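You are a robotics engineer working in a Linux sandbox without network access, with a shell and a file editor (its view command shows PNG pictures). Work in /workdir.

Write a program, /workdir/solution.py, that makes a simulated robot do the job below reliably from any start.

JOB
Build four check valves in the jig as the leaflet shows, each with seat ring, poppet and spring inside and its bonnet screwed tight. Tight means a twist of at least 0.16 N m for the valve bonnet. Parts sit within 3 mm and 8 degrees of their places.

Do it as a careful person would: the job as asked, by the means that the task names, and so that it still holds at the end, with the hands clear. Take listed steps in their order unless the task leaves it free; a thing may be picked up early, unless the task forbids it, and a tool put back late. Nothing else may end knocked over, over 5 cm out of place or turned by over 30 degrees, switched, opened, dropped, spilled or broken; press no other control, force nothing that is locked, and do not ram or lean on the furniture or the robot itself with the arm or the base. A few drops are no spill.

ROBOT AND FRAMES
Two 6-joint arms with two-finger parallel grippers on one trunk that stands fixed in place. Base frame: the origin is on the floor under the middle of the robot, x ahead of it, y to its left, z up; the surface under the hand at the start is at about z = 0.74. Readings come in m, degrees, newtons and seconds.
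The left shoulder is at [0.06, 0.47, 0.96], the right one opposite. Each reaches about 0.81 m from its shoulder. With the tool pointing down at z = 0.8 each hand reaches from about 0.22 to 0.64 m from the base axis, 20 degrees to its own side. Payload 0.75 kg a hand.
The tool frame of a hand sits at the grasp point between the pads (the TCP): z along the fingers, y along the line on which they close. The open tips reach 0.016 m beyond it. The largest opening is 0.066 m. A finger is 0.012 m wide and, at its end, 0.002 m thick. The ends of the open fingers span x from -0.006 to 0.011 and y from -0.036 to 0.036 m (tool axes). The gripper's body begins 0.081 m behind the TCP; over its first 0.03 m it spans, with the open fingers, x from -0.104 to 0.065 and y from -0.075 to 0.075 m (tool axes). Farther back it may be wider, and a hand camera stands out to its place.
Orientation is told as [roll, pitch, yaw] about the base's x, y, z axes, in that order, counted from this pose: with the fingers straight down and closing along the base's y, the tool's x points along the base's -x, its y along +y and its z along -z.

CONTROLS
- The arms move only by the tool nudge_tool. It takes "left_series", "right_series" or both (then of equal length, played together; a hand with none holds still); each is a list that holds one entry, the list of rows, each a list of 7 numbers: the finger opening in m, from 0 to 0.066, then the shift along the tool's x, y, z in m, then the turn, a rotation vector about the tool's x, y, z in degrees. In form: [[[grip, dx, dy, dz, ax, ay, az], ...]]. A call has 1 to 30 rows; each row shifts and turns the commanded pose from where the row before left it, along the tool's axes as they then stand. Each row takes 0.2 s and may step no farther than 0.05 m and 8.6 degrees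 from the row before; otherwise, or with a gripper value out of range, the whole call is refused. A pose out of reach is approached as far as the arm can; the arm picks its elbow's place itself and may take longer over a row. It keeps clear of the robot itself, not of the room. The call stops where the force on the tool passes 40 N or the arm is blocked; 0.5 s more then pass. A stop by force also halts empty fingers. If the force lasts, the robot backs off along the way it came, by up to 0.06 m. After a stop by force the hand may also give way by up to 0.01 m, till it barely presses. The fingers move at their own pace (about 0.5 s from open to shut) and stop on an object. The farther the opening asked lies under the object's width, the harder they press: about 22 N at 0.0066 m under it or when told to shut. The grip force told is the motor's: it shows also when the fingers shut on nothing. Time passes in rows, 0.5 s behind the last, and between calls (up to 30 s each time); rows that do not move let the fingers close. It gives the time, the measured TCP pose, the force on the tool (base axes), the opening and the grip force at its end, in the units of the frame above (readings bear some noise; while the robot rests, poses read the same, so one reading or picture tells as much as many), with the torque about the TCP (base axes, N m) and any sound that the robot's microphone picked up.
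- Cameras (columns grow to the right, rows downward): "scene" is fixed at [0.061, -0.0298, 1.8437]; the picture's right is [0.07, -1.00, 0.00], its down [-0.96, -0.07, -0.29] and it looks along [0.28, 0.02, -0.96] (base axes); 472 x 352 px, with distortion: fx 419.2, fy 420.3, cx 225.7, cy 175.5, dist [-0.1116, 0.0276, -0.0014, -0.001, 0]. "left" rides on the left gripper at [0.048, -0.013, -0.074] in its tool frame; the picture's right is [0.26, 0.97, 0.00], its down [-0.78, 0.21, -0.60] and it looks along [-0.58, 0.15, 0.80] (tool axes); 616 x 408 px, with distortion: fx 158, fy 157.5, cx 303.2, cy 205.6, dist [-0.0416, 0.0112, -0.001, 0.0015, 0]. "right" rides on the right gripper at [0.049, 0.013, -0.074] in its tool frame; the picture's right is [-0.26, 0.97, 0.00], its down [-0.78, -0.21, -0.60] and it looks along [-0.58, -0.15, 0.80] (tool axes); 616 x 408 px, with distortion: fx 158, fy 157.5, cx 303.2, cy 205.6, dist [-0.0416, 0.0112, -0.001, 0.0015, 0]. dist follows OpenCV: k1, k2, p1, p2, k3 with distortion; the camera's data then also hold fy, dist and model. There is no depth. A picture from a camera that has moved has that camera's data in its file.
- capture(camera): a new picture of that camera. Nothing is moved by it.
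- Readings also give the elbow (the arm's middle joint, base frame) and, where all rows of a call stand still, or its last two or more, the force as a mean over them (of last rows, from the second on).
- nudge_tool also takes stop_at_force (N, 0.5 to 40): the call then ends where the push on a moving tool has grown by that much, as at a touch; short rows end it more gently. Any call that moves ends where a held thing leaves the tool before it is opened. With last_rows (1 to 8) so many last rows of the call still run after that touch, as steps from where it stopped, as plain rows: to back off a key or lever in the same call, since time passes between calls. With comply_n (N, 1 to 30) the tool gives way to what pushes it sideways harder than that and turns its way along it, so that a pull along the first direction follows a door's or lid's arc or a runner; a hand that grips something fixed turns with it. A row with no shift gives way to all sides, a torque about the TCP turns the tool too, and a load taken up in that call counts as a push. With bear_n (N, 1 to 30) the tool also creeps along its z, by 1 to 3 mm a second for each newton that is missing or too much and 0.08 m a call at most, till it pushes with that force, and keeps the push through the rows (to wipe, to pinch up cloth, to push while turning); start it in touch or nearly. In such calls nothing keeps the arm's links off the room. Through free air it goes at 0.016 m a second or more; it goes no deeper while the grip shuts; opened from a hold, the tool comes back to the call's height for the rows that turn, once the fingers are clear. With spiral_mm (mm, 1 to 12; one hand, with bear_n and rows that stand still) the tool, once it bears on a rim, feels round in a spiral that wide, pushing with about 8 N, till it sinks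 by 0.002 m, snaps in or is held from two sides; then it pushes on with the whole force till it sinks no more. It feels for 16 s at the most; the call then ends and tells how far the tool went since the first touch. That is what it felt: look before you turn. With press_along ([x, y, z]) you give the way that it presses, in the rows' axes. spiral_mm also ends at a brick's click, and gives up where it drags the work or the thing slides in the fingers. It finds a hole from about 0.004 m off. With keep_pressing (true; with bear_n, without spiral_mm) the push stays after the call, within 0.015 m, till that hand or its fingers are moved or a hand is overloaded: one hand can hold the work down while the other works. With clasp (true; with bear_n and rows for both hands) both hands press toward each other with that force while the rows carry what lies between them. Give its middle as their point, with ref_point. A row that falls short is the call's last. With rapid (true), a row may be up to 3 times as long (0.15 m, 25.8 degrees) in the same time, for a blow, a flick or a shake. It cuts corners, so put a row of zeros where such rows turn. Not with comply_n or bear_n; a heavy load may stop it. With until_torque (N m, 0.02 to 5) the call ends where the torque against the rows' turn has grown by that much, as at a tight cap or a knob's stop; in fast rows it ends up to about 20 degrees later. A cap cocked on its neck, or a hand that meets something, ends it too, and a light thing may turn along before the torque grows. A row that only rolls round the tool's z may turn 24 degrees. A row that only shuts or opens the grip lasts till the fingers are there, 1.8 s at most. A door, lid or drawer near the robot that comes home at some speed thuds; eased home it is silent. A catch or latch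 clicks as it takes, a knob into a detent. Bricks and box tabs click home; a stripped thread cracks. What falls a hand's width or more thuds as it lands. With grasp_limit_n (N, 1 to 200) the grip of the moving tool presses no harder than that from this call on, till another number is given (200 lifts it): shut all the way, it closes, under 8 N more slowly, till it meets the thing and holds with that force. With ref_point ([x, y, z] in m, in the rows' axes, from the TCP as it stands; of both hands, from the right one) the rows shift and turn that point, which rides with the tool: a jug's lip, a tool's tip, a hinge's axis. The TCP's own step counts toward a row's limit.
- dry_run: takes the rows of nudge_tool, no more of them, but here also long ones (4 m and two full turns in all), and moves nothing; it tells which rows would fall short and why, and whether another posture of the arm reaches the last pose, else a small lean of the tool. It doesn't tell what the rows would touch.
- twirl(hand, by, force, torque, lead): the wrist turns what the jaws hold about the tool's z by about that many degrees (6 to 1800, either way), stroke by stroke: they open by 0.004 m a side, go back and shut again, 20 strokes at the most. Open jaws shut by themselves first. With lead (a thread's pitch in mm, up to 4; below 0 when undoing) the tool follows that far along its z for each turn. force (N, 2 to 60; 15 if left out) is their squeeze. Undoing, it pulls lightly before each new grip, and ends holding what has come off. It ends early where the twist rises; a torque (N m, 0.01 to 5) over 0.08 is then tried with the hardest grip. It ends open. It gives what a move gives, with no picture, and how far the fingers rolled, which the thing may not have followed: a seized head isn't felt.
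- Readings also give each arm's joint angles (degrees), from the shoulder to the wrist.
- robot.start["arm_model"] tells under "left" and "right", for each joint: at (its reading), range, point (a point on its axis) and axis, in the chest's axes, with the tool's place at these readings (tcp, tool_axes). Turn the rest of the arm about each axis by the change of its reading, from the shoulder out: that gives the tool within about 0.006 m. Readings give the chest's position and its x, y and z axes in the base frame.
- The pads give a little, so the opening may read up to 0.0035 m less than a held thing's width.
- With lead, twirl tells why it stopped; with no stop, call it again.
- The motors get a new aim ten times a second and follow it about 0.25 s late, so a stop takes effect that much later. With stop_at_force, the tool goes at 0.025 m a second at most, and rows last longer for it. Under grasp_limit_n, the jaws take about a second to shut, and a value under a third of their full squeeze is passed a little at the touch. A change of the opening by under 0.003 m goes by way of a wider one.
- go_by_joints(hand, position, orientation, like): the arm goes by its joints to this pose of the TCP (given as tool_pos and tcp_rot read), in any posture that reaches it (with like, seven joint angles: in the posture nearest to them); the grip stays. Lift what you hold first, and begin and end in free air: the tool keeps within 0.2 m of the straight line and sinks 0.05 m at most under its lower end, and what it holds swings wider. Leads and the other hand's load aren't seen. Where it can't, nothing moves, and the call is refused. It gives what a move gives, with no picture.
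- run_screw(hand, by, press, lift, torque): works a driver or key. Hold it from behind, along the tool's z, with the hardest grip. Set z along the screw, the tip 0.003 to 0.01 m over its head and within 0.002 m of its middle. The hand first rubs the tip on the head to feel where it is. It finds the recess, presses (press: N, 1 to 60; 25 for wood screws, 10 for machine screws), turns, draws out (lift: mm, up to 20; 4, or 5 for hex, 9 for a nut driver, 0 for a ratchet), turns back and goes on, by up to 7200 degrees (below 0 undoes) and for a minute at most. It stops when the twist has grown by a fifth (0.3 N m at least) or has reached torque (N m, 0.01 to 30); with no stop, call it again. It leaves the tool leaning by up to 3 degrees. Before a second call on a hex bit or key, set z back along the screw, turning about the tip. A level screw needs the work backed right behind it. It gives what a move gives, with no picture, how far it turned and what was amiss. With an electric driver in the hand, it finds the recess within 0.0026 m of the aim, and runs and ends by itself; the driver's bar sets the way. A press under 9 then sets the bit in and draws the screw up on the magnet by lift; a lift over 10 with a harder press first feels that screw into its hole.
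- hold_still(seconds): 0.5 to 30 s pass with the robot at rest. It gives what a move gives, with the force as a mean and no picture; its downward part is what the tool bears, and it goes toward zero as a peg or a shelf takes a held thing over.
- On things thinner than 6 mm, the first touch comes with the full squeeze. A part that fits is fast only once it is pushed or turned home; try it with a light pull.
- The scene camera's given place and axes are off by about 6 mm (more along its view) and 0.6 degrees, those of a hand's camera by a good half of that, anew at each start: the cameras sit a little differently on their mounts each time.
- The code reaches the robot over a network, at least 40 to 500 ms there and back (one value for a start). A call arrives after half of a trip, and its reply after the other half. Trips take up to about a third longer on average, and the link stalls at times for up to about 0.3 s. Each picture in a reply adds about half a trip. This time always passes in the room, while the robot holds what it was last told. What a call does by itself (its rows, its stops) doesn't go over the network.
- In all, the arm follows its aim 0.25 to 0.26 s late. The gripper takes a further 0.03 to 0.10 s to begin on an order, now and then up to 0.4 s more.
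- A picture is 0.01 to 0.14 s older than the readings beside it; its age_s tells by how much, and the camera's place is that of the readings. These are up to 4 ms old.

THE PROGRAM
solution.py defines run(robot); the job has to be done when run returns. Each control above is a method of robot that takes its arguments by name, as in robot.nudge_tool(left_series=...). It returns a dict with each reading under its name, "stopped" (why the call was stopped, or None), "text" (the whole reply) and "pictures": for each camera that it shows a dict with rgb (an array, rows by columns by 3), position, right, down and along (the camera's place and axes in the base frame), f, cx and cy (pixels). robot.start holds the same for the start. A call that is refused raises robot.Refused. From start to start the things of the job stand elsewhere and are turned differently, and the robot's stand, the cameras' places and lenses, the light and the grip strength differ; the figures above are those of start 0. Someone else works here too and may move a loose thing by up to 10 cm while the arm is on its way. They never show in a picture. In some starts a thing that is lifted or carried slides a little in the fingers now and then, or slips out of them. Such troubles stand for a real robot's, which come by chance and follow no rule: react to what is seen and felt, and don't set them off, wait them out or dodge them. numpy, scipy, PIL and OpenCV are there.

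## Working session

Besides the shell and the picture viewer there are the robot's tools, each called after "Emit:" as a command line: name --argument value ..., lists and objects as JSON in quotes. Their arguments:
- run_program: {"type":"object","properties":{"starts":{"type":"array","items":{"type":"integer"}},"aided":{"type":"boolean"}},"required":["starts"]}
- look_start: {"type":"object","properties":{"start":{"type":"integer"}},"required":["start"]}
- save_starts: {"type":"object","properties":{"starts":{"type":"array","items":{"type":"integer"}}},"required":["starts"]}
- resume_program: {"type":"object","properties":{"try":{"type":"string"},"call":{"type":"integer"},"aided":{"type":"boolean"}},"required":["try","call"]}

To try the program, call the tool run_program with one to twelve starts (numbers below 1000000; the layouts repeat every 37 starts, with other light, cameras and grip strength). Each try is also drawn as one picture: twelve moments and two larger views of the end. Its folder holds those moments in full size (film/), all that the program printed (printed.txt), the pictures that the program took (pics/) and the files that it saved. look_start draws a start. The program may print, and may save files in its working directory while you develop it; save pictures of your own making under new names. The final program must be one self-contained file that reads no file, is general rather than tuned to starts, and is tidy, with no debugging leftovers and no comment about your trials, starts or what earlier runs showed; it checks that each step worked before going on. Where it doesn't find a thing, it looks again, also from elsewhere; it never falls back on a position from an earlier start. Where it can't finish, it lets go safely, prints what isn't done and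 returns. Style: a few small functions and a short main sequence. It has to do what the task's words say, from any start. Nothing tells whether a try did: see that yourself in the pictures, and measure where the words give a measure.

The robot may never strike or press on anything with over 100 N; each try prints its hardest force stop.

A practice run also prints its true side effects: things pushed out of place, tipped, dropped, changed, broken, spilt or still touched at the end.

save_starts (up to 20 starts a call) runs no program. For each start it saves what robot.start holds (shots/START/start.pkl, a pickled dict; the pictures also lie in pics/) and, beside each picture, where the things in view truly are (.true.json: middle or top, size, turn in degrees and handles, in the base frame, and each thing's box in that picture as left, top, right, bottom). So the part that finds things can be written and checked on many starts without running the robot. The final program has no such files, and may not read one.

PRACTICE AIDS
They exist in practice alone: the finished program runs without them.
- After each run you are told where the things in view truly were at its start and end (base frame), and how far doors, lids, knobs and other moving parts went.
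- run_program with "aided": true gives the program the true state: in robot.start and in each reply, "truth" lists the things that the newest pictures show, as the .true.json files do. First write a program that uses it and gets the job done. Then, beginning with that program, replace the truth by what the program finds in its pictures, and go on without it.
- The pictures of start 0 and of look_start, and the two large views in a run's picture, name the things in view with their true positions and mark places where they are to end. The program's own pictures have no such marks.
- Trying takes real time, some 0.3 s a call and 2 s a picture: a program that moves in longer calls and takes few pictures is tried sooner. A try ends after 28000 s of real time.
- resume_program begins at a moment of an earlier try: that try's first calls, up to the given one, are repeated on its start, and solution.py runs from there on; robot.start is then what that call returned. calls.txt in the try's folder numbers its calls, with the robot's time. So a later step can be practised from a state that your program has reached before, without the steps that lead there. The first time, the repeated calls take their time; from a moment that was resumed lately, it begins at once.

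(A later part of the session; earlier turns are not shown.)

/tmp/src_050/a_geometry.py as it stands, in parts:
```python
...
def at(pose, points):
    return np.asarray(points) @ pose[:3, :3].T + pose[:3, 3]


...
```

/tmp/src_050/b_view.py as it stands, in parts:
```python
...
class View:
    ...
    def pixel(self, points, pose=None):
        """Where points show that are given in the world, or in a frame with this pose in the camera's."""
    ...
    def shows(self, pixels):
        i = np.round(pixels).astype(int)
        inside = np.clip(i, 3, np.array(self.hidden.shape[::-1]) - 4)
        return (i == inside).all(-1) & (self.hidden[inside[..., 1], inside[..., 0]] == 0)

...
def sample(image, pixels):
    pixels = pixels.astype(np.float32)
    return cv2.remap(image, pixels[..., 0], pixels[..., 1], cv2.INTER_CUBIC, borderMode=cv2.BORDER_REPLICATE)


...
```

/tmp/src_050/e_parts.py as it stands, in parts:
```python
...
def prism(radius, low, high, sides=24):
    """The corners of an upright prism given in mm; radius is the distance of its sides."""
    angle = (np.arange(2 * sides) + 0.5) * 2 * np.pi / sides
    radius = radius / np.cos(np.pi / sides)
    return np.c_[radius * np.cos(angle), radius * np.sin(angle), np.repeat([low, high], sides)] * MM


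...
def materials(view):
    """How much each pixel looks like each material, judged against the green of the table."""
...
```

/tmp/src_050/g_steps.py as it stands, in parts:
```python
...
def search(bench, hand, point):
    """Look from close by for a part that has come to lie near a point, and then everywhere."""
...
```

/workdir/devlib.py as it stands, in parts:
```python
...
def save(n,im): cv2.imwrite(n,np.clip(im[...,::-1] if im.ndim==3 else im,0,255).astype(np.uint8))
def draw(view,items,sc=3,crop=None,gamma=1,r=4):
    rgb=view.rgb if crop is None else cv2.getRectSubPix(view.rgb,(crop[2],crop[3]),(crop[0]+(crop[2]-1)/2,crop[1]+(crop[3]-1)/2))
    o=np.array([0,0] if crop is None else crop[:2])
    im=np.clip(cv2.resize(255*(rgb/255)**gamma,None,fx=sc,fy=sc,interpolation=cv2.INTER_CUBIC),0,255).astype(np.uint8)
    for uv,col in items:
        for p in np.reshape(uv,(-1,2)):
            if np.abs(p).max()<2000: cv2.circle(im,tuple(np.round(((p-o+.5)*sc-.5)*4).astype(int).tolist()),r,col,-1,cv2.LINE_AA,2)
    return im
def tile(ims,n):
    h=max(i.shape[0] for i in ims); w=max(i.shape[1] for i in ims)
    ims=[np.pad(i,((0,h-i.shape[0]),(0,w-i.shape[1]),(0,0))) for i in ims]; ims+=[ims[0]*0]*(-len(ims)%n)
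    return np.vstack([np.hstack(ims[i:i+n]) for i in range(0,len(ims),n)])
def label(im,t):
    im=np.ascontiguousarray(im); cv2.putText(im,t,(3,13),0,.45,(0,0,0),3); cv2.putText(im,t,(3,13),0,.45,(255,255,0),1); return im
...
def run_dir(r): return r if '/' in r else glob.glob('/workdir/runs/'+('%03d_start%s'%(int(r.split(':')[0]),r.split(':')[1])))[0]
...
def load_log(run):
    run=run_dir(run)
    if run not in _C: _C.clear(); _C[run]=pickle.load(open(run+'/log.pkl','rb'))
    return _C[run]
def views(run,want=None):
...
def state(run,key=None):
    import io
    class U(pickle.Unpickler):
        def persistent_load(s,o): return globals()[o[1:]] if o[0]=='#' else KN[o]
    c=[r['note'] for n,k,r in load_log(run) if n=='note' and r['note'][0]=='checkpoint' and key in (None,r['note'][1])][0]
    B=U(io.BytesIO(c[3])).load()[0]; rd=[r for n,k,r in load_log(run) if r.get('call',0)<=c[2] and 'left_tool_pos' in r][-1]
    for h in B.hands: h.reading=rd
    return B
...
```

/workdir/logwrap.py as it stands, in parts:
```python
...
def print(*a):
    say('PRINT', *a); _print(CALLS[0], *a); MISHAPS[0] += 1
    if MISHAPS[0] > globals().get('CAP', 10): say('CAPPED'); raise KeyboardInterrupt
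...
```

Emit:
run_program --starts '[61,62,63,64,65,66,67,68,69,70]'

```text
start 61: the program ran to its end; ended at 2755 s after 1454 calls; force stops 0; side effects: none; picture: runs/050_start61/film.png
truly, at the start (base frame, m): valve body middle [0.354, 0.421, 0.76], turned 71.0 degrees; valve body middle [0.424, 0.1, 0.76], turned 81.0 degrees; valve body middle [0.558, 0.286, 0.764], turned -13.0 degrees; valve body middle [0.378, 0.008, 0.76], turned -154.0 degrees; seat ring middle [0.666, -0.361, 0.744], turned -5.0 degrees; seat ring middle [0.48, -0.14, 0.748], turned 54.0 degrees; seat ring middle [0.431, 0.167, 0.744], turned 145.0 degrees; seat ring middle [0.597, 0.078, 0.744], turned 135.0 degrees; poppet middle [0.309, -0.301, 0.753], turned -85.0 degrees; poppet middle [0.603, -0.042, 0.753], turned -118.0 degrees; poppet middle [0.435, 0.033, 0.753], turned -98.0 degrees; poppet middle [0.505, -0.193, 0.757], turned -78.0 degrees; valve spring middle [0.406, -0.082, 0.75], turned 134.0 degrees; valve spring middle [0.483, -0.28, 0.754], turned -153.0 degrees; valve spring middle [0.45, -0.374, 0.75], turned 36.0 degrees; valve spring middle [0.356, -0.359, 0.75], turned -100.0 degrees
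truly, at the end (base frame, m): valve body middle [0.524, 0.136, 0.772], turned 26.0 degrees; valve body middle [0.524, 0.072, 0.772], turned 86.0 degrees; valve body middle [0.524, 0.008, 0.772], turned -34.0 degrees; valve body middle [0.524, -0.056, 0.772], turned -154.0 degrees; valve bonnet middle [0.524, 0.136, 0.803], turned -99.0 degrees; valve bonnet middle [0.524, -0.056, 0.803], turned 135.0 degrees; valve bonnet middle [0.524, 0.008, 0.803], turned -12.0 degrees; valve bonnet middle [0.524, 0.072, 0.803], turned 101.0 degrees; short divider strip middle [0.418, -0.475, 0.771], turned -90.0 degrees; short divider strip middle [0.456, -0.475, 0.771], turned -90.0 degrees; black kit tray middle [0.474, 0.295, 0.746], turned -90.0 degrees; short divider strip middle [0.494, -0.475, 0.771], turned -90.0 degrees; strip rack middle [0.494, -0.475, 0.753], turned -90.0 degrees; blue kit tray middle [0.473, -0.215, 0.746], turned -90.0 degrees; long divider strip middle [0.532, -0.475, 0.771], turned -90.0 degrees; blue air hose middle [0.482, 0.496, 0.744]

start 62: the program ran to its end; ended at 3042 s after 1417 calls; force stops 0; side effects: none; picture: runs/050_start62/film.png
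truly, at the start (base frame, m): valve body middle [0.445, 0.231, 0.764], turned -129.0 degrees; valve body middle [0.384, 0.408, 0.76], turned -29.0 degrees; valve body middle [0.68, 0.365, 0.76], turned 5.0 degrees; valve body middle [0.555, 0.167, 0.76], turned 140.0 degrees; seat ring middle [0.276, -0.135, 0.744], turned -48.0 degrees; seat ring middle [0.391, -0.207, 0.748], turned -131.0 degrees; seat ring middle [0.312, -0.4, 0.744], turned -4.0 degrees; seat ring middle [0.337, -0.349, 0.744], turned 130.0 degrees; poppet middle [0.383, -0.082, 0.753], turned 134.0 degrees; poppet middle [0.368, -0.025, 0.753], turned -16.0 degrees; poppet middle [0.318, -0.035, 0.753], turned 69.0 degrees; poppet middle [0.536, -0.277, 0.757], turned -100.0 degrees; valve spring middle [0.623, -0.32, 0.75], turned -137.0 degrees; valve spring middle [0.427, -0.272, 0.754], turned 104.0 degrees; valve spring middle [0.45, -0.34, 0.75], turned -148.0 degrees; valve spring middle [0.677, -0.218, 0.75], turned 23.0 degrees
truly, at the end (base frame, m): valve body middle [0.474, 0.072, 0.772], turned -154.0 degrees; valve body middle [0.474, 0.136, 0.772], turned -34.0 degrees; valve body middle [0.474, 0.008, 0.772], turned -33.0 degrees; valve body middle [0.474, -0.056, 0.772], turned 146.0 degrees; valve bonnet middle [0.474, -0.056, 0.803], turned 136.0 degrees; valve bonnet middle [0.474, 0.008, 0.803], turned -83.0 degrees; valve bonnet middle [0.474, 0.072, 0.803], turned 156.0 degrees; valve bonnet middle [0.474, 0.136, 0.803], turned 159.0 degrees; short divider strip middle [0.368, -0.475, 0.771], turned -90.0 degrees; short divider strip middle [0.406, -0.475, 0.771], turned -90.0 degrees; blue hose plug middle [0.341, 0.468, 0.748], turned 90.0 degrees; short divider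 strip middle [0.444, -0.475, 0.771], turned -90.0 degrees; black kit tray middle [0.424, 0.295, 0.746], turned -90.0 degrees; long divider strip middle [0.482, -0.475, 0.771], turned -90.0 degrees; strip rack middle [0.444, -0.475, 0.753], turned -90.0 degrees; blue hose plug middle [0.341, 0.522, 0.748], turned 90.0 degrees
365 trying again: the seat ring was not gripped well
374 trying again: the left arm fell short

start 63: the program ran to its end; ended at 2691 s after 1372 calls; force stops 0; side effects: none; picture: runs/050_start63/film.png
truly, at the start (base frame, m): valve body middle [0.408, -0.082, 0.76], turned 9.0 degrees; valve body middle [0.36, 0.38, 0.764], turned 133.0 degrees; valve body middle [0.387, 0.084, 0.76], turned 22.0 degrees; valve body middle [0.438, 0.172, 0.76], turned -141.0 degrees; seat ring middle [0.409, -0.333, 0.744], turned -169.0 degrees; seat ring middle [0.368, -0.161, 0.748], turned 127.0 degrees; seat ring middle [0.597, -0.087, 0.744], turned -148.0 degrees; seat ring middle [0.515, -0.335, 0.744], turned -65.0 degrees; poppet middle [0.506, -0.111, 0.753], turned -76.0 degrees; poppet middle [0.528, -0.251, 0.757], turned -115.0 degrees; poppet middle [0.412, 0.008, 0.753], turned 65.0 degrees; poppet middle [0.359, 0.016, 0.753], turned -44.0 degrees; valve spring middle [0.581, -0.333, 0.75], turned -178.0 degrees; valve spring middle [0.345, -0.052, 0.75], turned 144.0 degrees; valve spring middle [0.324, -0.191, 0.75], turned -2.0 degrees; valve spring middle [0.574, -0.293, 0.754], turned -113.0 degrees
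truly, at the end (base frame, m): valve body middle [0.524, 0.008, 0.772], turned 28.0 degrees; valve body middle [0.524, 0.136, 0.772], turned 146.0 degrees; valve body middle [0.524, -0.056, 0.772], turned -34.0 degrees; valve body middle [0.524, 0.072, 0.772], turned -154.0 degrees; valve bonnet middle [0.524, 0.008, 0.803], turned 50.0 degrees; valve bonnet middle [0.524, 0.072, 0.803], turned -20.0 degrees; valve bonnet middle [0.524, 0.136, 0.803], turned -85.0 degrees; valve bonnet middle [0.524, -0.056, 0.803], turned -92.0 degrees; short divider strip middle [0.418, -0.475, 0.771], turned -90.0 degrees; blue hose plug middle [0.391, 0.468, 0.748], turned 90.0 degrees; short divider strip middle [0.456, -0.475, 0.771], turned -90.0 degrees; black kit tray middle [0.456, 0.317, 0.746], turned -91.0 degrees; short divider strip middle [0.494, -0.475, 0.771], turned -90.0 degrees; blue hose plug middle [0.391, 0.522, 0.748], turned 90.0 degrees; strip rack middle [0.494, -0.475, 0.753], turned -90.0 degrees; blue kit tray middle [0.473, -0.216, 0.746], turned -90.0 degrees
672 trying again: the spring is no longer where it was

start 64: the program ran to its end; ended at 2553 s after 1316 calls; force stops 0; side effects: none; picture: runs/050_start64/film.png
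truly, at the start (base frame, m): valve body middle [0.376, 0.09, 0.76], turned 175.0 degrees; valve body middle [0.354, 0.009, 0.76], turned -14.0 degrees; valve body middle [0.269, 0.217, 0.76], turned 137.0 degrees; valve body middle [0.542, 0.052, 0.76], turned -64.0 degrees; seat ring middle [0.378, -0.078, 0.744], turned -20.0 degrees; seat ring middle [0.438, -0.272, 0.748], turned 40.0 degrees; seat ring middle [0.264, -0.201, 0.744], turned 59.0 degrees; seat ring middle [0.495, -0.157, 0.744], turned -121.0 degrees; poppet middle [0.365, -0.139, 0.753], turned 39.0 degrees; poppet middle [0.285, -0.063, 0.753], turned 6.0 degrees; poppet middle [0.546, -0.134, 0.753], turned -35.0 degrees; poppet middle [0.658, -0.311, 0.753], turned 115.0 degrees; valve spring middle [0.317, -0.343, 0.754], turned 36.0 degrees; valve spring middle [0.402, -0.228, 0.754], turned -47.0 degrees; valve spring middle [0.276, -0.134, 0.75], turned -167.0 degrees; valve spring middle [0.487, -0.232, 0.754], turned 107.0 degrees
truly, at the end (base frame, m): valve body middle [0.474, -0.106, 0.772], turned -154.0 degrees; valve bonnet middle [0.474, 0.022, 0.803], turned -134.0 degrees; valve bonnet middle [0.474, -0.106, 0.803], turned -32.0 degrees; valve bonnet middle [0.474, 0.086, 0.803], turned -85.0 degrees; valve bonnet middle [0.474, -0.042, 0.803], turned -162.0 degrees; blue hose plug middle [0.341, 0.418, 0.748], turned 90.0 degrees; blue hose plug middle [0.341, 0.472, 0.748], turned 90.0 degrees; short divider strip middle [0.368, -0.525, 0.771], turned -90.0 degrees; blue kit tray middle [0.424, -0.266, 0.746], turned -90.0 degrees; short divider strip middle [0.406, -0.525, 0.771], turned -90.0 degrees; blue air hose middle [0.432, 0.446, 0.744]; black kit tray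 middle [0.424, 0.245, 0.746], turned -90.0 degrees; short divider strip middle [0.444, -0.525, 0.771], turned -90.0 degrees; yellow hose plug middle [0.329, 0.523, 0.748], turned 90.0 degrees; strip rack middle [0.444, -0.525, 0.753], turned -90.0 degrees; long divider strip middle [0.482, -0.525, 0.771], turned -90.0 degrees

start 65: the program ran to its end; ended at 3002 s after 1408 calls; force stops 0; side effects: none; picture: runs/050_start65/film.png
truly, at the start (base frame, m): valve body middle [0.553, 0.072, 0.76], turned 18.0 degrees; valve body middle [0.347, -0.086, 0.76], turned -82.0 degrees; valve body middle [0.306, 0.017, 0.76], turned -141.0 degrees; valve body middle [0.372, 0.098, 0.76], turned 102.0 degrees; seat ring middle [0.47, -0.402, 0.744], turned 176.0 degrees; seat ring middle [0.299, -0.128, 0.744], turned 85.0 degrees; seat ring middle [0.582, -0.302, 0.744], turned 25.0 degrees; seat ring middle [0.557, -0.384, 0.744], turned 79.0 degrees; poppet middle [0.407, -0.279, 0.757], turned 11.0 degrees; poppet middle [0.405, -0.084, 0.753], turned -42.0 degrees; poppet middle [0.277, -0.312, 0.753], turned -22.0 degrees; poppet middle [0.505, -0.207, 0.757], turned 87.0 degrees; valve spring middle [0.545, -0.087, 0.75], turned -129.0 degrees; valve spring middle [0.349, -0.39, 0.75], turned -60.0 degrees; valve spring middle [0.41, -0.232, 0.754], turned 143.0 degrees; valve spring middle [0.316, -0.218, 0.754], turned -96.0 degrees
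truly, at the end (base frame, m): valve body middle [0.474, 0.086, 0.772], turned -34.0 degrees; valve body middle [0.474, -0.106, 0.772], turned -94.0 degrees; valve body middle [0.474, -0.042, 0.772], turned -154.0 degrees; valve body middle [0.474, 0.022, 0.772], turned 86.0 degrees; valve bonnet middle [0.474, -0.106, 0.803], turned 147.0 degrees; valve bonnet middle [0.474, 0.086, 0.803], turned -84.0 degrees; valve bonnet middle [0.474, -0.042, 0.803], turned 141.0 degrees; valve bonnet middle [0.474, 0.022, 0.803], turned -145.0 degrees; blue hose plug middle [0.341, 0.418, 0.748], turned 90.0 degrees; blue hose plug middle [0.341, 0.472, 0.748], turned 90.0 degrees; short divider strip middle [0.368, -0.525, 0.771], turned -90.0 degrees; blue kit tray middle [0.423, -0.266, 0.746], turned -90.0 degrees; blue air hose middle [0.432, 0.446, 0.744]; short divider strip middle [0.406, -0.525, 0.771], turned -90.0 degrees; black kit tray middle [0.41, 0.244, 0.746], turned -94.0 degrees; short divider strip middle [0.444, -0.525, 0.771], turned -90.0 degrees
1214 trying again: stopped in row 25 (left hand): the held thing left the tool; the commanded pose is now the measured one

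start 66: the program ran to its end; ended at 2797 s after 1405 calls; force stops 0; side effects: none; picture: runs/050_start66/film.png
truly, at the start (base frame, m): valve body middle [0.407, 0.128, 0.76], turned -70.0 degrees; valve body middle [0.391, 0.257, 0.764], turned 175.0 degrees; valve body middle [0.267, 0.285, 0.76], turned 111.0 degrees; valve body middle [0.358, 0.314, 0.764], turned 160.0 degrees; seat ring middle [0.533, -0.321, 0.748], turned 111.0 degrees; seat ring middle [0.443, -0.336, 0.748], turned -118.0 degrees; seat ring middle [0.367, 0.068, 0.744], turned 29.0 degrees; seat ring middle [0.561, -0.041, 0.744], turned 87.0 degrees; poppet middle [0.57, -0.187, 0.753], turned -8.0 degrees; poppet middle [0.541, 0.018, 0.753], turned -66.0 degrees; poppet middle [0.374, -0.121, 0.753], turned -157.0 degrees; poppet middle [0.561, -0.096, 0.753], turned 162.0 degrees; valve spring middle [0.608, -0.333, 0.75], turned 42.0 degrees; valve spring middle [0.364, -0.051, 0.75], turned -75.0 degrees; valve spring middle [0.647, -0.298, 0.75], turned 113.0 degrees; valve spring middle [0.404, -0.397, 0.75], turned 49.0 degrees
truly, at the end (base frame, m): valve body middle [0.474, -0.042, 0.772], turned -94.0 degrees; valve body middle [0.474, 0.022, 0.772], turned 146.0 degrees; valve body middle [0.474, 0.086, 0.772], turned 86.0 degrees; valve body middle [0.474, -0.106, 0.772], turned 86.0 degrees; valve bonnet middle [0.474, -0.042, 0.803], turned -164.0 degrees; valve bonnet middle [0.474, -0.106, 0.803], turned -58.0 degrees; valve bonnet middle [0.474, 0.086, 0.803], turned 159.0 degrees; valve bonnet middle [0.474, 0.022, 0.803], turned 106.0 degrees; blue hose plug middle [0.341, 0.418, 0.748], turned 90.0 degrees; blue hose plug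 middle [0.341, 0.472, 0.748], turned 90.0 degrees; short divider strip middle [0.368, -0.525, 0.771], turned -90.0 degrees; blue kit tray middle [0.423, -0.265, 0.746], turned -90.0 degrees; blue air hose middle [0.432, 0.446, 0.744]; short divider strip middle [0.406, -0.525, 0.771], turned -90.0 degrees; black kit tray middle [0.424, 0.246, 0.746], turned -90.0 degrees; yellow hose plug middle [0.329, 0.523, 0.748], turned 90.0 degrees
392 trying again: the seat ring was not gripped well

start 67: the program ran to its end; ended at 2821 s after 1455 calls; force stops 0; side effects: none; picture: runs/050_start67/film.png
truly, at the start (base frame, m): valve body middle [0.515, 0.253, 0.764], turned -117.0 degrees; valve body middle [0.415, -0.048, 0.76], turned 67.0 degrees; valve body middle [0.386, 0.342, 0.764], turned -15.0 degrees; valve body middle [0.717, 0.401, 0.76], turned -140.0 degrees; seat ring middle [0.433, 0.105, 0.744], turned 13.0 degrees; seat ring middle [0.399, -0.205, 0.748], turned -58.0 degrees; seat ring middle [0.554, -0.258, 0.748], turned 148.0 degrees; seat ring middle [0.506, -0.269, 0.748], turned 151.0 degrees; poppet middle [0.591, 0.107, 0.753], turned -71.0 degrees; poppet middle [0.353, -0.091, 0.753], turned -4.0 degrees; poppet middle [0.424, 0.01, 0.753], turned -10.0 degrees; poppet middle [0.717, -0.223, 0.753], turned 140.0 degrees; valve spring middle [0.343, -0.378, 0.75], turned 136.0 degrees; valve spring middle [0.56, -0.141, 0.754], turned -158.0 degrees; valve spring middle [0.412, -0.341, 0.75], turned -79.0 degrees; valve spring middle [0.648, -0.287, 0.75], turned 13.0 degrees
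truly, at the end (base frame, m): valve body middle [0.524, 0.072, 0.772], turned -154.0 degrees; valve body middle [0.524, 0.136, 0.772], turned -34.0 degrees; valve body middle [0.524, 0.008, 0.772], turned -154.0 degrees; valve bonnet middle [0.524, -0.056, 0.803], turned 16.0 degrees; valve bonnet middle [0.524, 0.008, 0.803], turned 46.0 degrees; valve bonnet middle [0.524, 0.072, 0.803], turned -17.0 degrees; valve bonnet middle [0.524, 0.136, 0.803], turned 157.0 degrees; short divider strip middle [0.418, -0.475, 0.771], turned -90.0 degrees; blue hose plug middle [0.391, 0.468, 0.748], turned 90.0 degrees; short divider strip middle [0.456, -0.475, 0.771], turned -90.0 degrees; black kit tray middle [0.474, 0.295, 0.746], turned -90.0 degrees; short divider strip middle [0.494, -0.475, 0.771], turned -90.0 degrees; strip rack middle [0.494, -0.475, 0.753], turned -90.0 degrees; blue kit tray middle [0.474, -0.215, 0.746], turned -90.0 degrees; long divider strip middle [0.532, -0.475, 0.771], turned -90.0 degrees; blue air hose middle [0.482, 0.496, 0.744]
928 trying again: the left arm fell short
952 trying again: the bonnet is no longer where it was

start 68: the program ran to its end; ended at 3447 s after 1586 calls; force stops 1, the hardest at 42 N; side effects: none; picture: runs/050_start68/film.png
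truly, at the start (base frame, m): valve body middle [0.404, -0.04, 0.76], turned 72.0 degrees; valve body middle [0.4, 0.423, 0.76], turned -31.0 degrees; valve body middle [0.597, 0.122, 0.76], turned 65.0 degrees; valve body middle [0.332, 0.429, 0.76], turned -168.0 degrees; seat ring middle [0.609, -0.056, 0.744], turned 169.0 degrees; seat ring middle [0.528, -0.327, 0.744], turned 73.0 degrees; seat ring middle [0.429, 0.102, 0.744], turned -117.0 degrees; seat ring middle [0.326, -0.144, 0.744], turned -110.0 degrees; poppet middle [0.603, -0.096, 0.753], turned 172.0 degrees; poppet middle [0.526, -0.205, 0.757], turned -115.0 degrees; poppet middle [0.41, -0.088, 0.753], turned -84.0 degrees; poppet middle [0.31, -0.204, 0.753], turned 37.0 degrees; valve spring middle [0.445, -0.371, 0.75], turned -142.0 degrees; valve spring middle [0.329, -0.341, 0.75], turned 120.0 degrees; valve spring middle [0.487, -0.144, 0.754], turned 73.0 degrees; valve spring middle [0.485, -0.281, 0.754], turned 149.0 degrees
truly, at the end (base frame, m): valve body middle [0.524, -0.056, 0.772], turned 30.0 degrees; valve body middle [0.524, 0.072, 0.772], turned -30.0 degrees; valve body middle [0.523, 0.136, 0.772], turned 30.0 degrees; valve body middle [0.524, 0.007, 0.772], turned -150.0 degrees; valve spring middle [0.523, 0.135, 0.79], turned -173.0 degrees; valve spring middle [0.525, 0.008, 0.79], turned 119.0 degrees; valve spring middle [0.526, 0.073, 0.79], turned 73.0 degrees; valve spring middle [0.524, -0.056, 0.79], turned 120.0 degrees; valve bonnet middle [0.4, 0.167, 0.763], turned 26.0 degrees; valve bonnet middle [0.528, 0.341, 0.767], turned 149.0 degrees; valve bonnet middle [0.372, 0.037, 0.763], turned -40.0 degrees; valve bonnet middle [0.489, 0.434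, 0.763], turned -107.0 degrees; short divider strip middle [0.418, -0.475, 0.771], turned -90.0 degrees; short divider strip middle [0.456, -0.475, 0.771], turned -90.0 degrees; blue hose plug middle [0.391, 0.468, 0.748], turned 90.0 degrees; black kit tray middle [0.474, 0.295, 0.746], turned -90.0 degrees
136 trying again: the body is no longer where it was
858 trying again: the body has left its nest
1003 trying again: the body is no longer where it was
1140 trying again: the body is no longer where it was
1271 trying again: stopped in row 2 (right hand): the force on the tool passed its limit at 42 N (the readings are from after the stop); the commanded pose is now the measured one
1409 trying again: the seat ring is no longer where it was
1547 trying again: the seat ring is no longer where it was

start 69: the program ran to its end; ended at 2808 s after 1543 calls; force stops 0; side effects: none; picture: runs/050_start69/film.png
truly, at the start (base frame, m): valve body middle [0.61, 0.264, 0.76], turned -122.0 degrees; valve body middle [0.397, 0.0, 0.76], turned -68.0 degrees; valve body middle [0.28, 0.113, 0.76], turned -134.0 degrees; valve body middle [0.315, 0.048, 0.76], turned -18.0 degrees; seat ring middle [0.633, -0.383, 0.744], turned -97.0 degrees; seat ring middle [0.304, -0.006, 0.744], turned 106.0 degrees; seat ring middle [0.363, -0.407, 0.744], turned -63.0 degrees; seat ring middle [0.704, -0.289, 0.744], turned 109.0 degrees; poppet middle [0.51, -0.158, 0.753], turned 69.0 degrees; poppet middle [0.368, -0.067, 0.753], turned -96.0 degrees; poppet middle [0.557, -0.022, 0.753], turned -3.0 degrees; poppet middle [0.448, -0.298, 0.757], turned -69.0 degrees; valve spring middle [0.35, -0.121, 0.75], turned 108.0 degrees; valve spring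 middle [0.274, -0.044, 0.75], turned 75.0 degrees; valve spring middle [0.551, -0.079, 0.75], turned 66.0 degrees; valve spring middle [0.422, -0.184, 0.754], turned 103.0 degrees
truly, at the end (base frame, m): valve body middle [0.474, -0.106, 0.772], turned -94.0 degrees; valve bonnet middle [0.474, 0.086, 0.803], turned 96.0 degrees; valve bonnet middle [0.474, -0.106, 0.803], turned 26.0 degrees; valve bonnet middle [0.474, 0.022, 0.803], turned 106.0 degrees; valve bonnet middle [0.474, -0.042, 0.803], turned -105.0 degrees; blue hose plug middle [0.341, 0.418, 0.748], turned 90.0 degrees; blue hose plug middle [0.341, 0.472, 0.748], turned 90.0 degrees; short divider strip middle [0.368, -0.525, 0.771], turned -90.0 degrees; blue air hose middle [0.432, 0.446, 0.744]; blue kit tray middle [0.424, -0.252, 0.746], turned -95.0 degrees; short divider strip middle [0.406, -0.525, 0.771], turned -90.0 degrees; black kit tray middle [0.424, 0.245, 0.746], turned -90.0 degrees; yellow hose plug middle [0.329, 0.523, 0.748], turned 90.0 degrees; short divider strip middle [0.444, -0.525, 0.771], turned -90.0 degrees; strip rack middle [0.444, -0.525, 0.753], turned -90.0 degrees; long divider strip middle [0.482, -0.525, 0.771], turned -90.0 degrees
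449 trying again: the seat ring does not go in

start 70: the program ran to its end; ended at 3191 s after 1486 calls; force stops 0; side effects: none; picture: runs/050_start70/film.png
truly, at the start (base frame, m): valve body middle [0.391, 0.204, 0.764], turned 23.0 degrees; valve body middle [0.6, -0.076, 0.76], turned 132.0 degrees; valve body middle [0.544, 0.225, 0.764], turned -67.0 degrees; valve body middle [0.388, 0.107, 0.76], turned 32.0 degrees; seat ring middle [0.429, -0.049, 0.744], turned 139.0 degrees; seat ring middle [0.419, -0.409, 0.744], turned -41.0 degrees; seat ring middle [0.387, -0.12, 0.744], turned -21.0 degrees; seat ring middle [0.581, -0.328, 0.748], turned -92.0 degrees; poppet middle [0.446, -0.112, 0.753], turned 100.0 degrees; poppet middle [0.357, -0.068, 0.753], turned 64.0 degrees; poppet middle [0.403, 0.026, 0.753], turned 29.0 degrees; poppet middle [0.447, 0.017, 0.753], turned 172.0 degrees; valve spring middle [0.39, -0.333, 0.754], turned 65.0 degrees; valve spring middle [0.527, -0.396, 0.75], turned -132.0 degrees; valve spring middle [0.513, -0.211, 0.754], turned 122.0 degrees; valve spring middle [0.44, -0.195, 0.754], turned 144.0 degrees
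truly, at the end (base frame, m): valve body middle [0.524, -0.106, 0.772], turned 27.0 degrees; valve body middle [0.524, -0.042, 0.772], turned 146.0 degrees; valve body middle [0.524, 0.086, 0.772], turned -94.0 degrees; valve body middle [0.524, 0.022, 0.772], turned 26.0 degrees; poppet middle [0.525, -0.106, 0.787], turned 96.0 degrees; valve spring middle [0.525, -0.107, 0.79], turned 57.0 degrees; valve bonnet middle [0.524, -0.106, 0.804], turned 2.0 degrees; valve bonnet middle [0.524, 0.086, 0.803], turned -84.0 degrees; valve bonnet middle [0.524, -0.042, 0.803], turned -167.0 degrees; valve bonnet middle [0.524, 0.022, 0.803], turned 46.0 degrees; blue kit tray middle [0.477, -0.254, 0.746], turned -90.0 degrees; valve leaflet middle [0.744, -0.039, 0.873], turned -91.0 degrees; blue hose plug middle [0.391, 0.418, 0.748], turned 90.0 degrees; blue hose plug middle [0.391, 0.472, 0.748], turned 90.0 degrees; yellow hose plug middle [0.379, 0.523, 0.748], turned 90.0 degrees; blue air hose middle [0.482, 0.446, 0.744]
927 trying again: the bonnet is not yet tight
```

```bash
cd /workdir; for d in runs/050_start*; do echo -n "$(tail -n1 $d/log.txt); "; done; echo; awk '$1>=835 && $1<=866' runs/050_start68/log.txt | grep -vE "centre|sink|loose" | cut -c1-150; grep -E "STEP fit bonnet|CONFIRM bonnet|PRINT|strokes|  ! " runs/050_start70/log.txt | cut -c1-120; awk '$1>=905 && $1<=945' runs/050_start70/log.txt | grep twist; python - <<'P'
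from devlib import *
L=load_log('50:68')
caps=[r['call'] for n,k,r in L if n=='capture' and 840<=r['call']<=866]; print(caps)
ims=[]
B=state('50:68','fit body 1')
for v in views('50:68',set(caps[-6:])):
    ims.append(label(draw(v,[(v.pixel(at(nest,prism(13,30,39))),(255,0,0)) for nest in B.nests],1.3,(110,0,400,300),r=2),str(v.call)))
save('v/a.png',tile(ims,3))
P
```

```text
1454 END real 3779 s; 1417 END real 3999 s; 1372 END real 3777 s; 1316 END real 3434 s; 1408 END real 4108 s; 1405 END real 3773 s; 1455 END real 3930 s; 1586 END real 4300 s; 1543 END real 3915 s; 1486 END real 4301 s; 
837    closed in [0.2 0.3 0.1]
838    shut 14.7 [419.4  -0.4 752.2]
839    load [0.5 0.2 0. ] change [ 0.4  0.1 -0. ] [-0.1 -0.1  0. ] 0.98 w 14.7 
839    gripped 14.7 29.9 [0.5 0.2 0. ]
839  insert 3 -40
843    load [ 0.6  0.2 -0.4] change [-0.2 -0.   0.4] [-0.2 -0.1  0. ] 1.00 w 14.7 
843    target [-0.1 -0.2] 0.65 jig 0.88 off [ 0.7 -0.4  0.9] AT [-0.2  0.3 62.2]
845    load [ 0.7  0.2 -0.4] change [-0.1  0.1 -0.1] [-0.1 -0.1 -0. ] 0.68 w 14.7 
845    target [ 0.1 -0.2] 0.54 jig 0.83 off [ 0.9 -0.2  1.2] AT [-0.2  0.4 52.2]
854      lower [ 0.1 -0.3 -0. ] [ 3.4 -1.7  4.4]
855    load [ 0.6  0.3 -0.4] change [ 0.2  0.  -0. ] [-0.  -0.4 -0. ] 0.59 w 14.7 
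855    target [-0.5 -0.2] 0.48 jig 0.81 off [ 0.6 -0.2  1.6] AT [ 0.2  0.1 36.9]
855    FELT spring [ 0.2  0.1 36.9] shift [-0.5  0.4] tips 50.6 [ 3.4 -1.7  4.4]
858 PRINT trying again: the body has left its nest
861  closely left [516.3 136.1] [('spr_', 0.56)]
864  closely left [446.3 186.1] []
757 STEP fit bonnet 2 t=1474
790    CONFIRM bonnet 2 [ 0.6  0.5 32.5] yaw 19.6 tilt 0.0 0.81 
790  strokes 2 left [25, np.int64(-50)]
793    CONFIRM bonnet 2 [ 0.5  0.3 32.3] yaw 19.5 tilt 0.0 0.74 
920    ! nudge_tool stopped in row 8 (left hand): the torque grew by the amount asked; the commanded pose is now the mea
927    CONFIRM bonnet 2 [-0.1  0.3 27.8] yaw 15.7 tilt 0.0 0.77 
927 PRINT trying again: the bonnet is not yet tight
928  strokes 2 left [25, np.int64(-50)]
931    CONFIRM bonnet 2 [-0.   0.4 27.8] yaw 16.1 tilt 0.0 0.77 
941    ! nudge_tool stopped in row 4 (left hand): the torque grew by the amount asked; the commanded pose is now the mea
946    CONFIRM bonnet 2 [-0.1  0.5 27.7] yaw 15.7 tilt 0.0 0.68 
946 STEP fit bonnet 1 t=1914
982    CONFIRM bonnet 1 [ 0.1  0.3 33. ] yaw -10.3 tilt 0.0 0.76 
982  strokes 1 right [25, np.int64(55)]
985    CONFIRM bonnet 1 [ 0.1  0.2 33.1] yaw 49.4 tilt 0.0 0.77 
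1113    ! nudge_tool stopped in row 15 (right hand): the torque grew by the amount asked; the commanded pose is now the 
1118    CONFIRM bonnet 1 [ 0.   0.1 28.3] yaw 42.9 tilt 0.0 0.71 
1118 STEP fit bonnet 3 t=2338
1185    CONFIRM bonnet 3 [-0.6  0.9 33.2] yaw 9.3 tilt 0.0 0.71 
1185  strokes 3 left [15, np.int64(-60)]
1188    CONFIRM bonnet 3 [-0.2  0.6 32.7] yaw 7.7 tilt 0.0 0.74 
1313    ! nudge_tool stopped in row 10 (left hand): the torque grew by the amount asked; the commanded pose is now the m
1319    CONFIRM bonnet 3 [ 0.2  0.3 28.7] yaw 6.0 tilt 0.0 0.73 
1319 STEP fit bonnet 0 t=2804
1380    CONFIRM bonnet 0 [-0.3  0.3 33. ] yaw 49.6 tilt 0.0 0.75 
1380  strokes 0 right [10, np.int64(60)]
1383    CONFIRM bonnet 0 [-0.4  0.3 33.6] yaw 49.8 tilt 0.0 0.78 
905    twist 0.01 w 33.9 hd -80.2
911    twist -0.05 w 33.9 hd -79.8
920    twist 0.00 w 33.9 hd -36.7
921    twist -0.26 w 33.9 hd -38.6
922    twist -0.17 w 33.9 hd -41.4
923    twist -0.23 w 33.9 hd -45.0
941    twist -0.07 w 33.9 hd -45.2
942    twist -0.45 w 34.1 hd -46.5
942    twist -0.45 w 34.1 hd -46.5
942    twist -0.45 w 34.1 hd -46.5
[843, 845, 855, 858, 861, 864]
```

View /workdir/v/a.png

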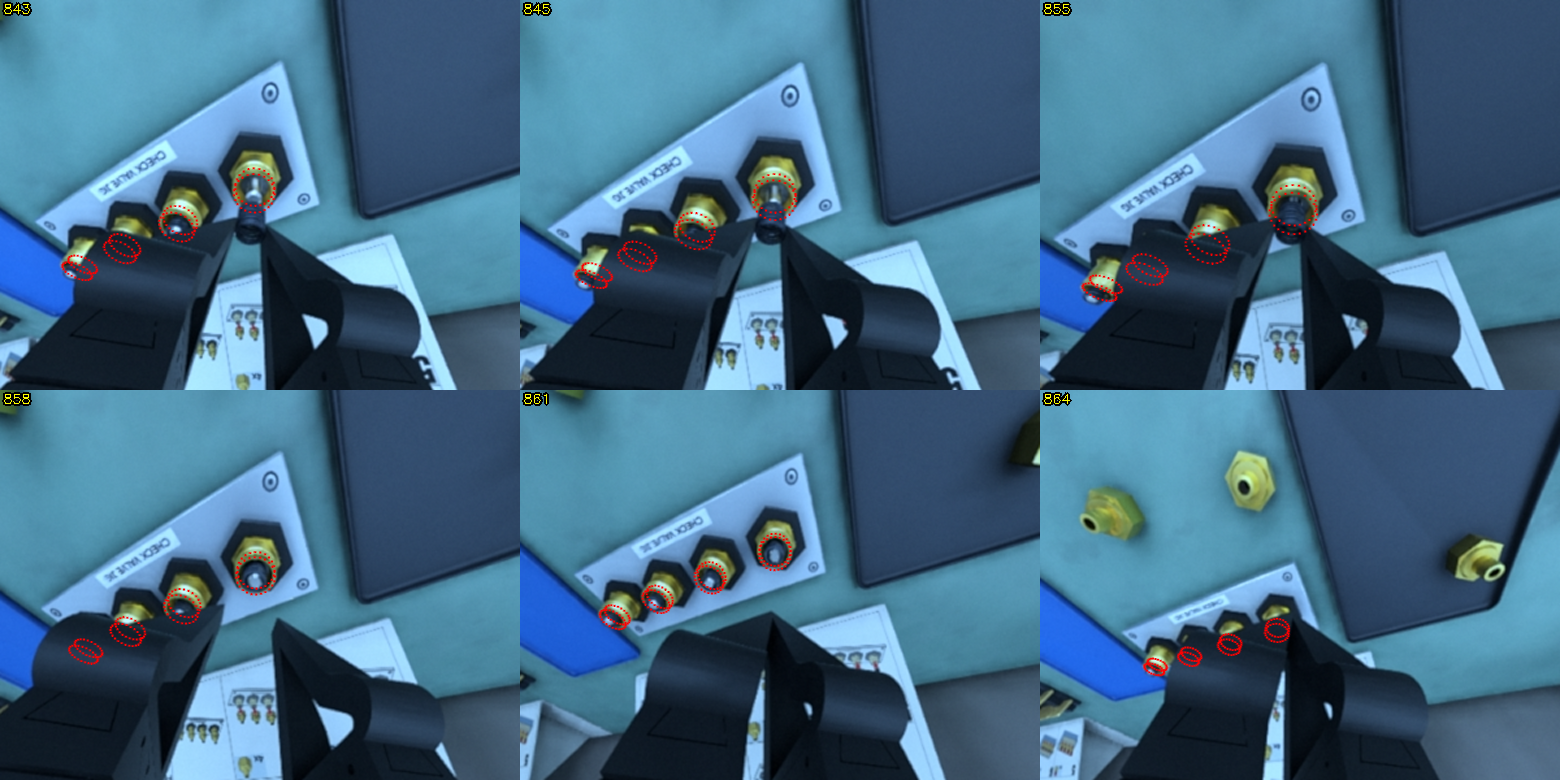

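```bash
cd /workdir && cat > t157.py <<'P'
from devlib import *
import re
def ref(v):
    r,g,b=np.moveaxis(v.rgb+1,2,0); t=(g>1.12*r)&(g>.95*b)&(b>.9*r)&(g>50)&(v.hidden==0)
    return int(t.sum()),np.median(v.rgb[t],0) if t.any() else None
B=state('50:68','fit body 1')
for v in views('50:68',{843,855,858,861,864}):
    rim=v.pixel(at(B.nests[3],prism(13,30,39))); px=sample(v.rgb,rim[None])[0]; s=v.shows(rim)
    print(v.call,ref(v),'table px',v.rgb[30,200],'brass %.2f'%sample(materials(v)['brass'],rim[None])[0][s].mean() if s.any() else '', 'r>b %.2f'%np.mean(px[s,0]>1.15*px[s,2]) if s.any() else '')
for run in ['50:%d'%s for s in range(61,71)]+['47:58','47:56']:
    B=state(run,'fit body 1')
    rows=[(int(l.split()[0]),l) for l in open(run_dir(run)+'/log.txt') if '   placed ' in l and ('spring' in l)]
    want={c:int(re.search(r'(ring|poppet|spring|bonnet) (\d)',l).group(2)) for c,l in rows[:6]}
    out=[]
    for v in views(run,set(want)):
        rim=v.pixel(at(B.nests[want[v.call]],prism(13,30,39))); px=sample(v.rgb,rim[None])[0]; s=v.shows(rim)
        out.append('%.2f/%.2f n%d'%(sample(materials(v)['brass'],rim[None])[0][s].mean(),np.mean(px[s,0]>1.15*px[s,2]),ref(v)[0]))
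    print(run,out,ref(v)[1])
P
python t157.py
```

```text
843 (1133, array([123., 156., 139.], dtype=float32)) table px [ 96. 170. 200.] brass 0.15 r>b 0.54
855 (686, array([106.5, 135. , 116. ], dtype=float32)) table px [ 87. 152. 179.] brass 0.13 r>b 0.66
858 (1110, array([103., 133., 112.], dtype=float32)) table px [ 94. 162. 191.] brass 0.01 r>b 0.50
861 (2188, array([144., 182., 152.], dtype=float32)) table px [ 89. 156. 184.] brass 0.02 r>b 0.46
864 (4856, array([77., 90., 75.], dtype=float32)) table px [ 96. 168. 198.]  
50:61 ['0.68/0.71 n42593', '0.70/0.73 n62028', '0.64/0.67 n29216', '0.70/0.83 n62725'] [131. 158. 153.]
50:62 ['0.68/0.75 n48822', '0.73/0.79 n61528', '0.69/0.75 n35059', '0.73/0.83 n67815'] [114. 146. 145.]
50:63 ['0.69/0.67 n32798', '0.69/0.69 n44192', '0.72/0.71 n29861', '0.69/0.71 n64285'] [107. 149. 152.]
50:64 ['0.64/0.69 n34893', '0.67/0.75 n60510', '0.65/0.75 n61057', '0.70/0.81 n68511'] [120. 151. 149.]
50:65 ['0.64/0.71 n45874', '0.69/0.77 n55944', '0.64/0.67 n31092', '0.73/0.77 n59552'] [111. 143. 142.]
50:66 ['0.68/0.75 n41515', '0.77/0.88 n59590', '0.76/0.79 n30820', '0.70/0.77 n62978'] [119. 151. 149.]
50:67 ['0.67/0.79 n33251', '0.68/0.79 n47148', '0.65/0.77 n27735', '0.72/0.77 n64860'] [147. 186. 185.]
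50:68 ['0.70/0.75 n49577', '0.71/0.77 n62107', '0.76/0.79 n33872'] [ 77. 107.  98.]
50:69 ['0.74/0.77 n51270', '0.68/0.83 n56203', '0.74/0.77 n61098', '0.67/0.75 n61672'] [140. 169. 169.]
50:70 ['0.66/0.69 n30682', '0.68/0.71 n36439', '0.70/0.77 n68033', '0.69/0.71 n44885'] [120. 154. 162.]
47:58 ['0.73/0.77 n42624', '0.67/0.71 n69801', '0.94/0.94 n28476', '0.00/0.00 n45935', '0.76/0.77 n61885'] [129. 168. 165.]
47:56 ['0.71/0.77 n37830', '0.79/0.79 n59179', '0.75/0.83 n53510', '0.76/0.90 n59517'] [102. 128. 126.]
```

```bash
cd /workdir; grep -n "def materials" -A32 src/e_parts.py; grep -n "def sight_placed" -A45 src/g_steps.py; cat t157.py; ls src; cat src/z*.py
```

```text
98:def materials(view):
99-    """How much each pixel looks like each material, judged against the green of the table."""
100-    r, g, b = np.moveaxis(view.rgb + 1, 2, 0)
101-    table = (g > 1.12 * r) & (g > 0.95 * b) & (b > 0.9 * r) & (g > 50) & (view.hidden == 0)
102-    green = np.median(view.rgb[table], 0) if table.sum() > 500 else np.float32([115, 150, 150])
103-    r, g, b = np.moveaxis((view.rgb + 1) / green, 2, 0)
104-
105-    def ramp(value, low, high):
106-        return np.clip((value - low) / (high - low), 0, 1)
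107-    brass, warm = ramp((r - b) / (r + b), 0.17, 0.35), (r - g) / (r + g)
108-    shade = ramp(np.abs(b / g - 1), 0.12, 0.04) * ramp(g, 0.25, 0.45)
109-    return {"brass": brass * (1 + 0.6 * ramp(warm, 0.24, 0.32)), "white": r * (1 - brass),
110-            "steel": ramp(warm, 0.01, 0.1) * ramp(g, 0.45, 0.65) * (1 - brass),
111-            "dark": ramp(np.maximum(r * 0.8, b), 0.95, 0.55) * (1 - shade),
112-            "mat": ramp(np.minimum(r, g) - 1.5 * np.abs(b - g), 0.1, 0.6)}
113-
114-
115-def table_grid(low, high, height):
116-    x, y = np.meshgrid(*(np.arange(a, b, 2 * MM) for a, b in zip(low, high)))
117-    return np.dstack([x, y, np.full_like(x, height)])
118-
119-
120-def peaks(likeness, least):
121-    return (likeness == cv2.dilate(likeness, np.ones((13, 13)))) & (likeness > least)
122-
123-
124-def match(view, image, kind, pose, reach):
125-    """Slide a part's look by up to reach pixels over its material's map. Gives the best likeness and pose.
126-
127-    The fixtures are steel-grey or dark too, so for such parts only the nearest surroundings count."""
128-    side = 1 if at(inv(pose), view.pose[:3, 3])[2] > kind.height else 2
129-    patches = [(view.pixel(at(pose, patch[0])), patch[side]) for patch in kind.patches if patch[side] is not None]
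130-    corners = np.vstack([outline for outline, _ in patches])
450:def sight_placed(bench, hand, kind, n):
451-    """Look for a part on top of valve n; a bonnet may be set on, screwed down or cocked. Gives its pose, or None."""
452-    view, nest, covers = look_at_jig(bench, hand), bench.nests[n], covers_of(bench, n, KINDS.index(kind))
453-    rim = view.pixel(at(nest, prism(13, 30, 39)))
454-    if kind is not BODY and view.shows(rim).sum() > 20 and sample(materials(view)["brass"], rim[None])[0][view.shows(rim)].mean() < 0.15:
455-        bench.valves[n].clear()
456-        raise Mishap("the body has left its nest")
457-    if kind in (RING, SPRING):
458-        return (sight_ring if kind is RING else sight_spring)(view, bench.valves[n][0].pose)
459-    heights = [30.5 * MM, TIGHT_HEIGHT, kind.seat] if kind is BONNET else [kind.seat]
460-    guesses = [pose for height in heights for pose in turned(kind, nest @ frame(height * UP))]
461-    pose, share = locate(view, kind, guesses, [1, 1, 2, 0, 0, 15 * kind.six_sided], covers)
462-    if kind is POPPET and strongest(view, materials(view)["white"], at(pose, prism(3, 22, 26, 8))) < 0.9:
463-        return None
464-    if kind is BONNET and share < 0.62:
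465-        cocked = locate(view, kind, turned(kind, cocked_on(view, nest)), [1, 1, 1, 4, 4, 15], covers)
466-        pose, share = max((pose, share), cocked, key=lambda fit: fit[1] - 0.05 * (fit is cocked))
467-    return pose if share > (0.55 if kind is BONNET else 0.48) else None
468-
469-
470-def confirm(bench, kind, n, hand=None):
471-    """Whether a part is seen in valve n, by this hand from where it is or else from above; the valve's list follows that."""
472-    top = at(bench.nests[n], (max(kind.seat + kind.height, BODY.height) + 0.045) * UP)
473-    for shift in [None] * bool(hand) + [(0.01, 0, 0), (0.015, 0.01, 0.04), (0.025, -0.015, -0.01)]:
474-        if shift:
475-            hand = bench.nearer(top)
476-            bench.travel(hand, looking_at(hand, top + shift))
477-        pose = sight_placed(bench, hand, kind, n)
478-        if pose is not None:
479-            break
480-    bench.valves[n][KINDS.index(kind):] = [] if pose is None else [Part(kind, pose)]
481-    return pose is not None
482-
483-
484-def review(bench, kind, n, hand):
485-    if not confirm(bench, kind, n, hand):
486-        raise Mishap(f"the {kind.name} does not rest in its place")
487-
488-
489-def reach_into(bench, hand, goal, opening):
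490-    """Bring the fingers, opened so far, down to a pose at the jig."""
491-    hand.grip = opening
492-    bench.travel(hand, frame(0.035 * UP) @ goal)
493-    look_at_jig(bench, hand)
494-    hand.settle(goal, MM, MM, 4)
495-
from devlib import *
import re
def ref(v):
    r,g,b=np.moveaxis(v.rgb+1,2,0); t=(g>1.12*r)&(g>.95*b)&(b>.9*r)&(g>50)&(v.hidden==0)
    return int(t.sum()),np.median(v.rgb[t],0) if t.any() else None
B=state('50:68','fit body 1')
for v in views('50:68',{843,855,858,861,864}):
    rim=v.pixel(at(B.nests[3],prism(13,30,39))); px=sample(v.rgb,rim[None])[0]; s=v.shows(rim)
    print(v.call,ref(v),'table px',v.rgb[30,200],'brass %.2f'%sample(materials(v)['brass'],rim[None])[0][s].mean() if s.any() else '', 'r>b %.2f'%np.mean(px[s,0]>1.15*px[s,2]) if s.any() else '')
for run in ['50:%d'%s for s in range(61,71)]+['47:58','47:56']:
    B=state(run,'fit body 1')
    rows=[(int(l.split()[0]),l) for l in open(run_dir(run)+'/log.txt') if '   placed ' in l and ('spring' in l)]
    want={c:int(re.search(r'(ring|poppet|spring|bonnet) (\d)',l).group(2)) for c,l in rows[:6]}
    out=[]
    for v in views(run,set(want)):
        rim=v.pixel(at(B.nests[want[v.call]],prism(13,30,39))); px=sample(v.rgb,rim[None])[0]; s=v.shows(rim)
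        out.append('%.2f/%.2f n%d'%(sample(materials(v)['brass'],rim[None])[0][s].mean(),np.mean(px[s,0]>1.15*px[s,2]),ref(v)[0]))
    print(run,out,ref(v)[1])
a_geometry.py
b_view.py
c_hand.py
d_calibrate.py
e_parts.py
f_bench.py
g_steps.pycat: 'src/z*.py': No such file or directory
```

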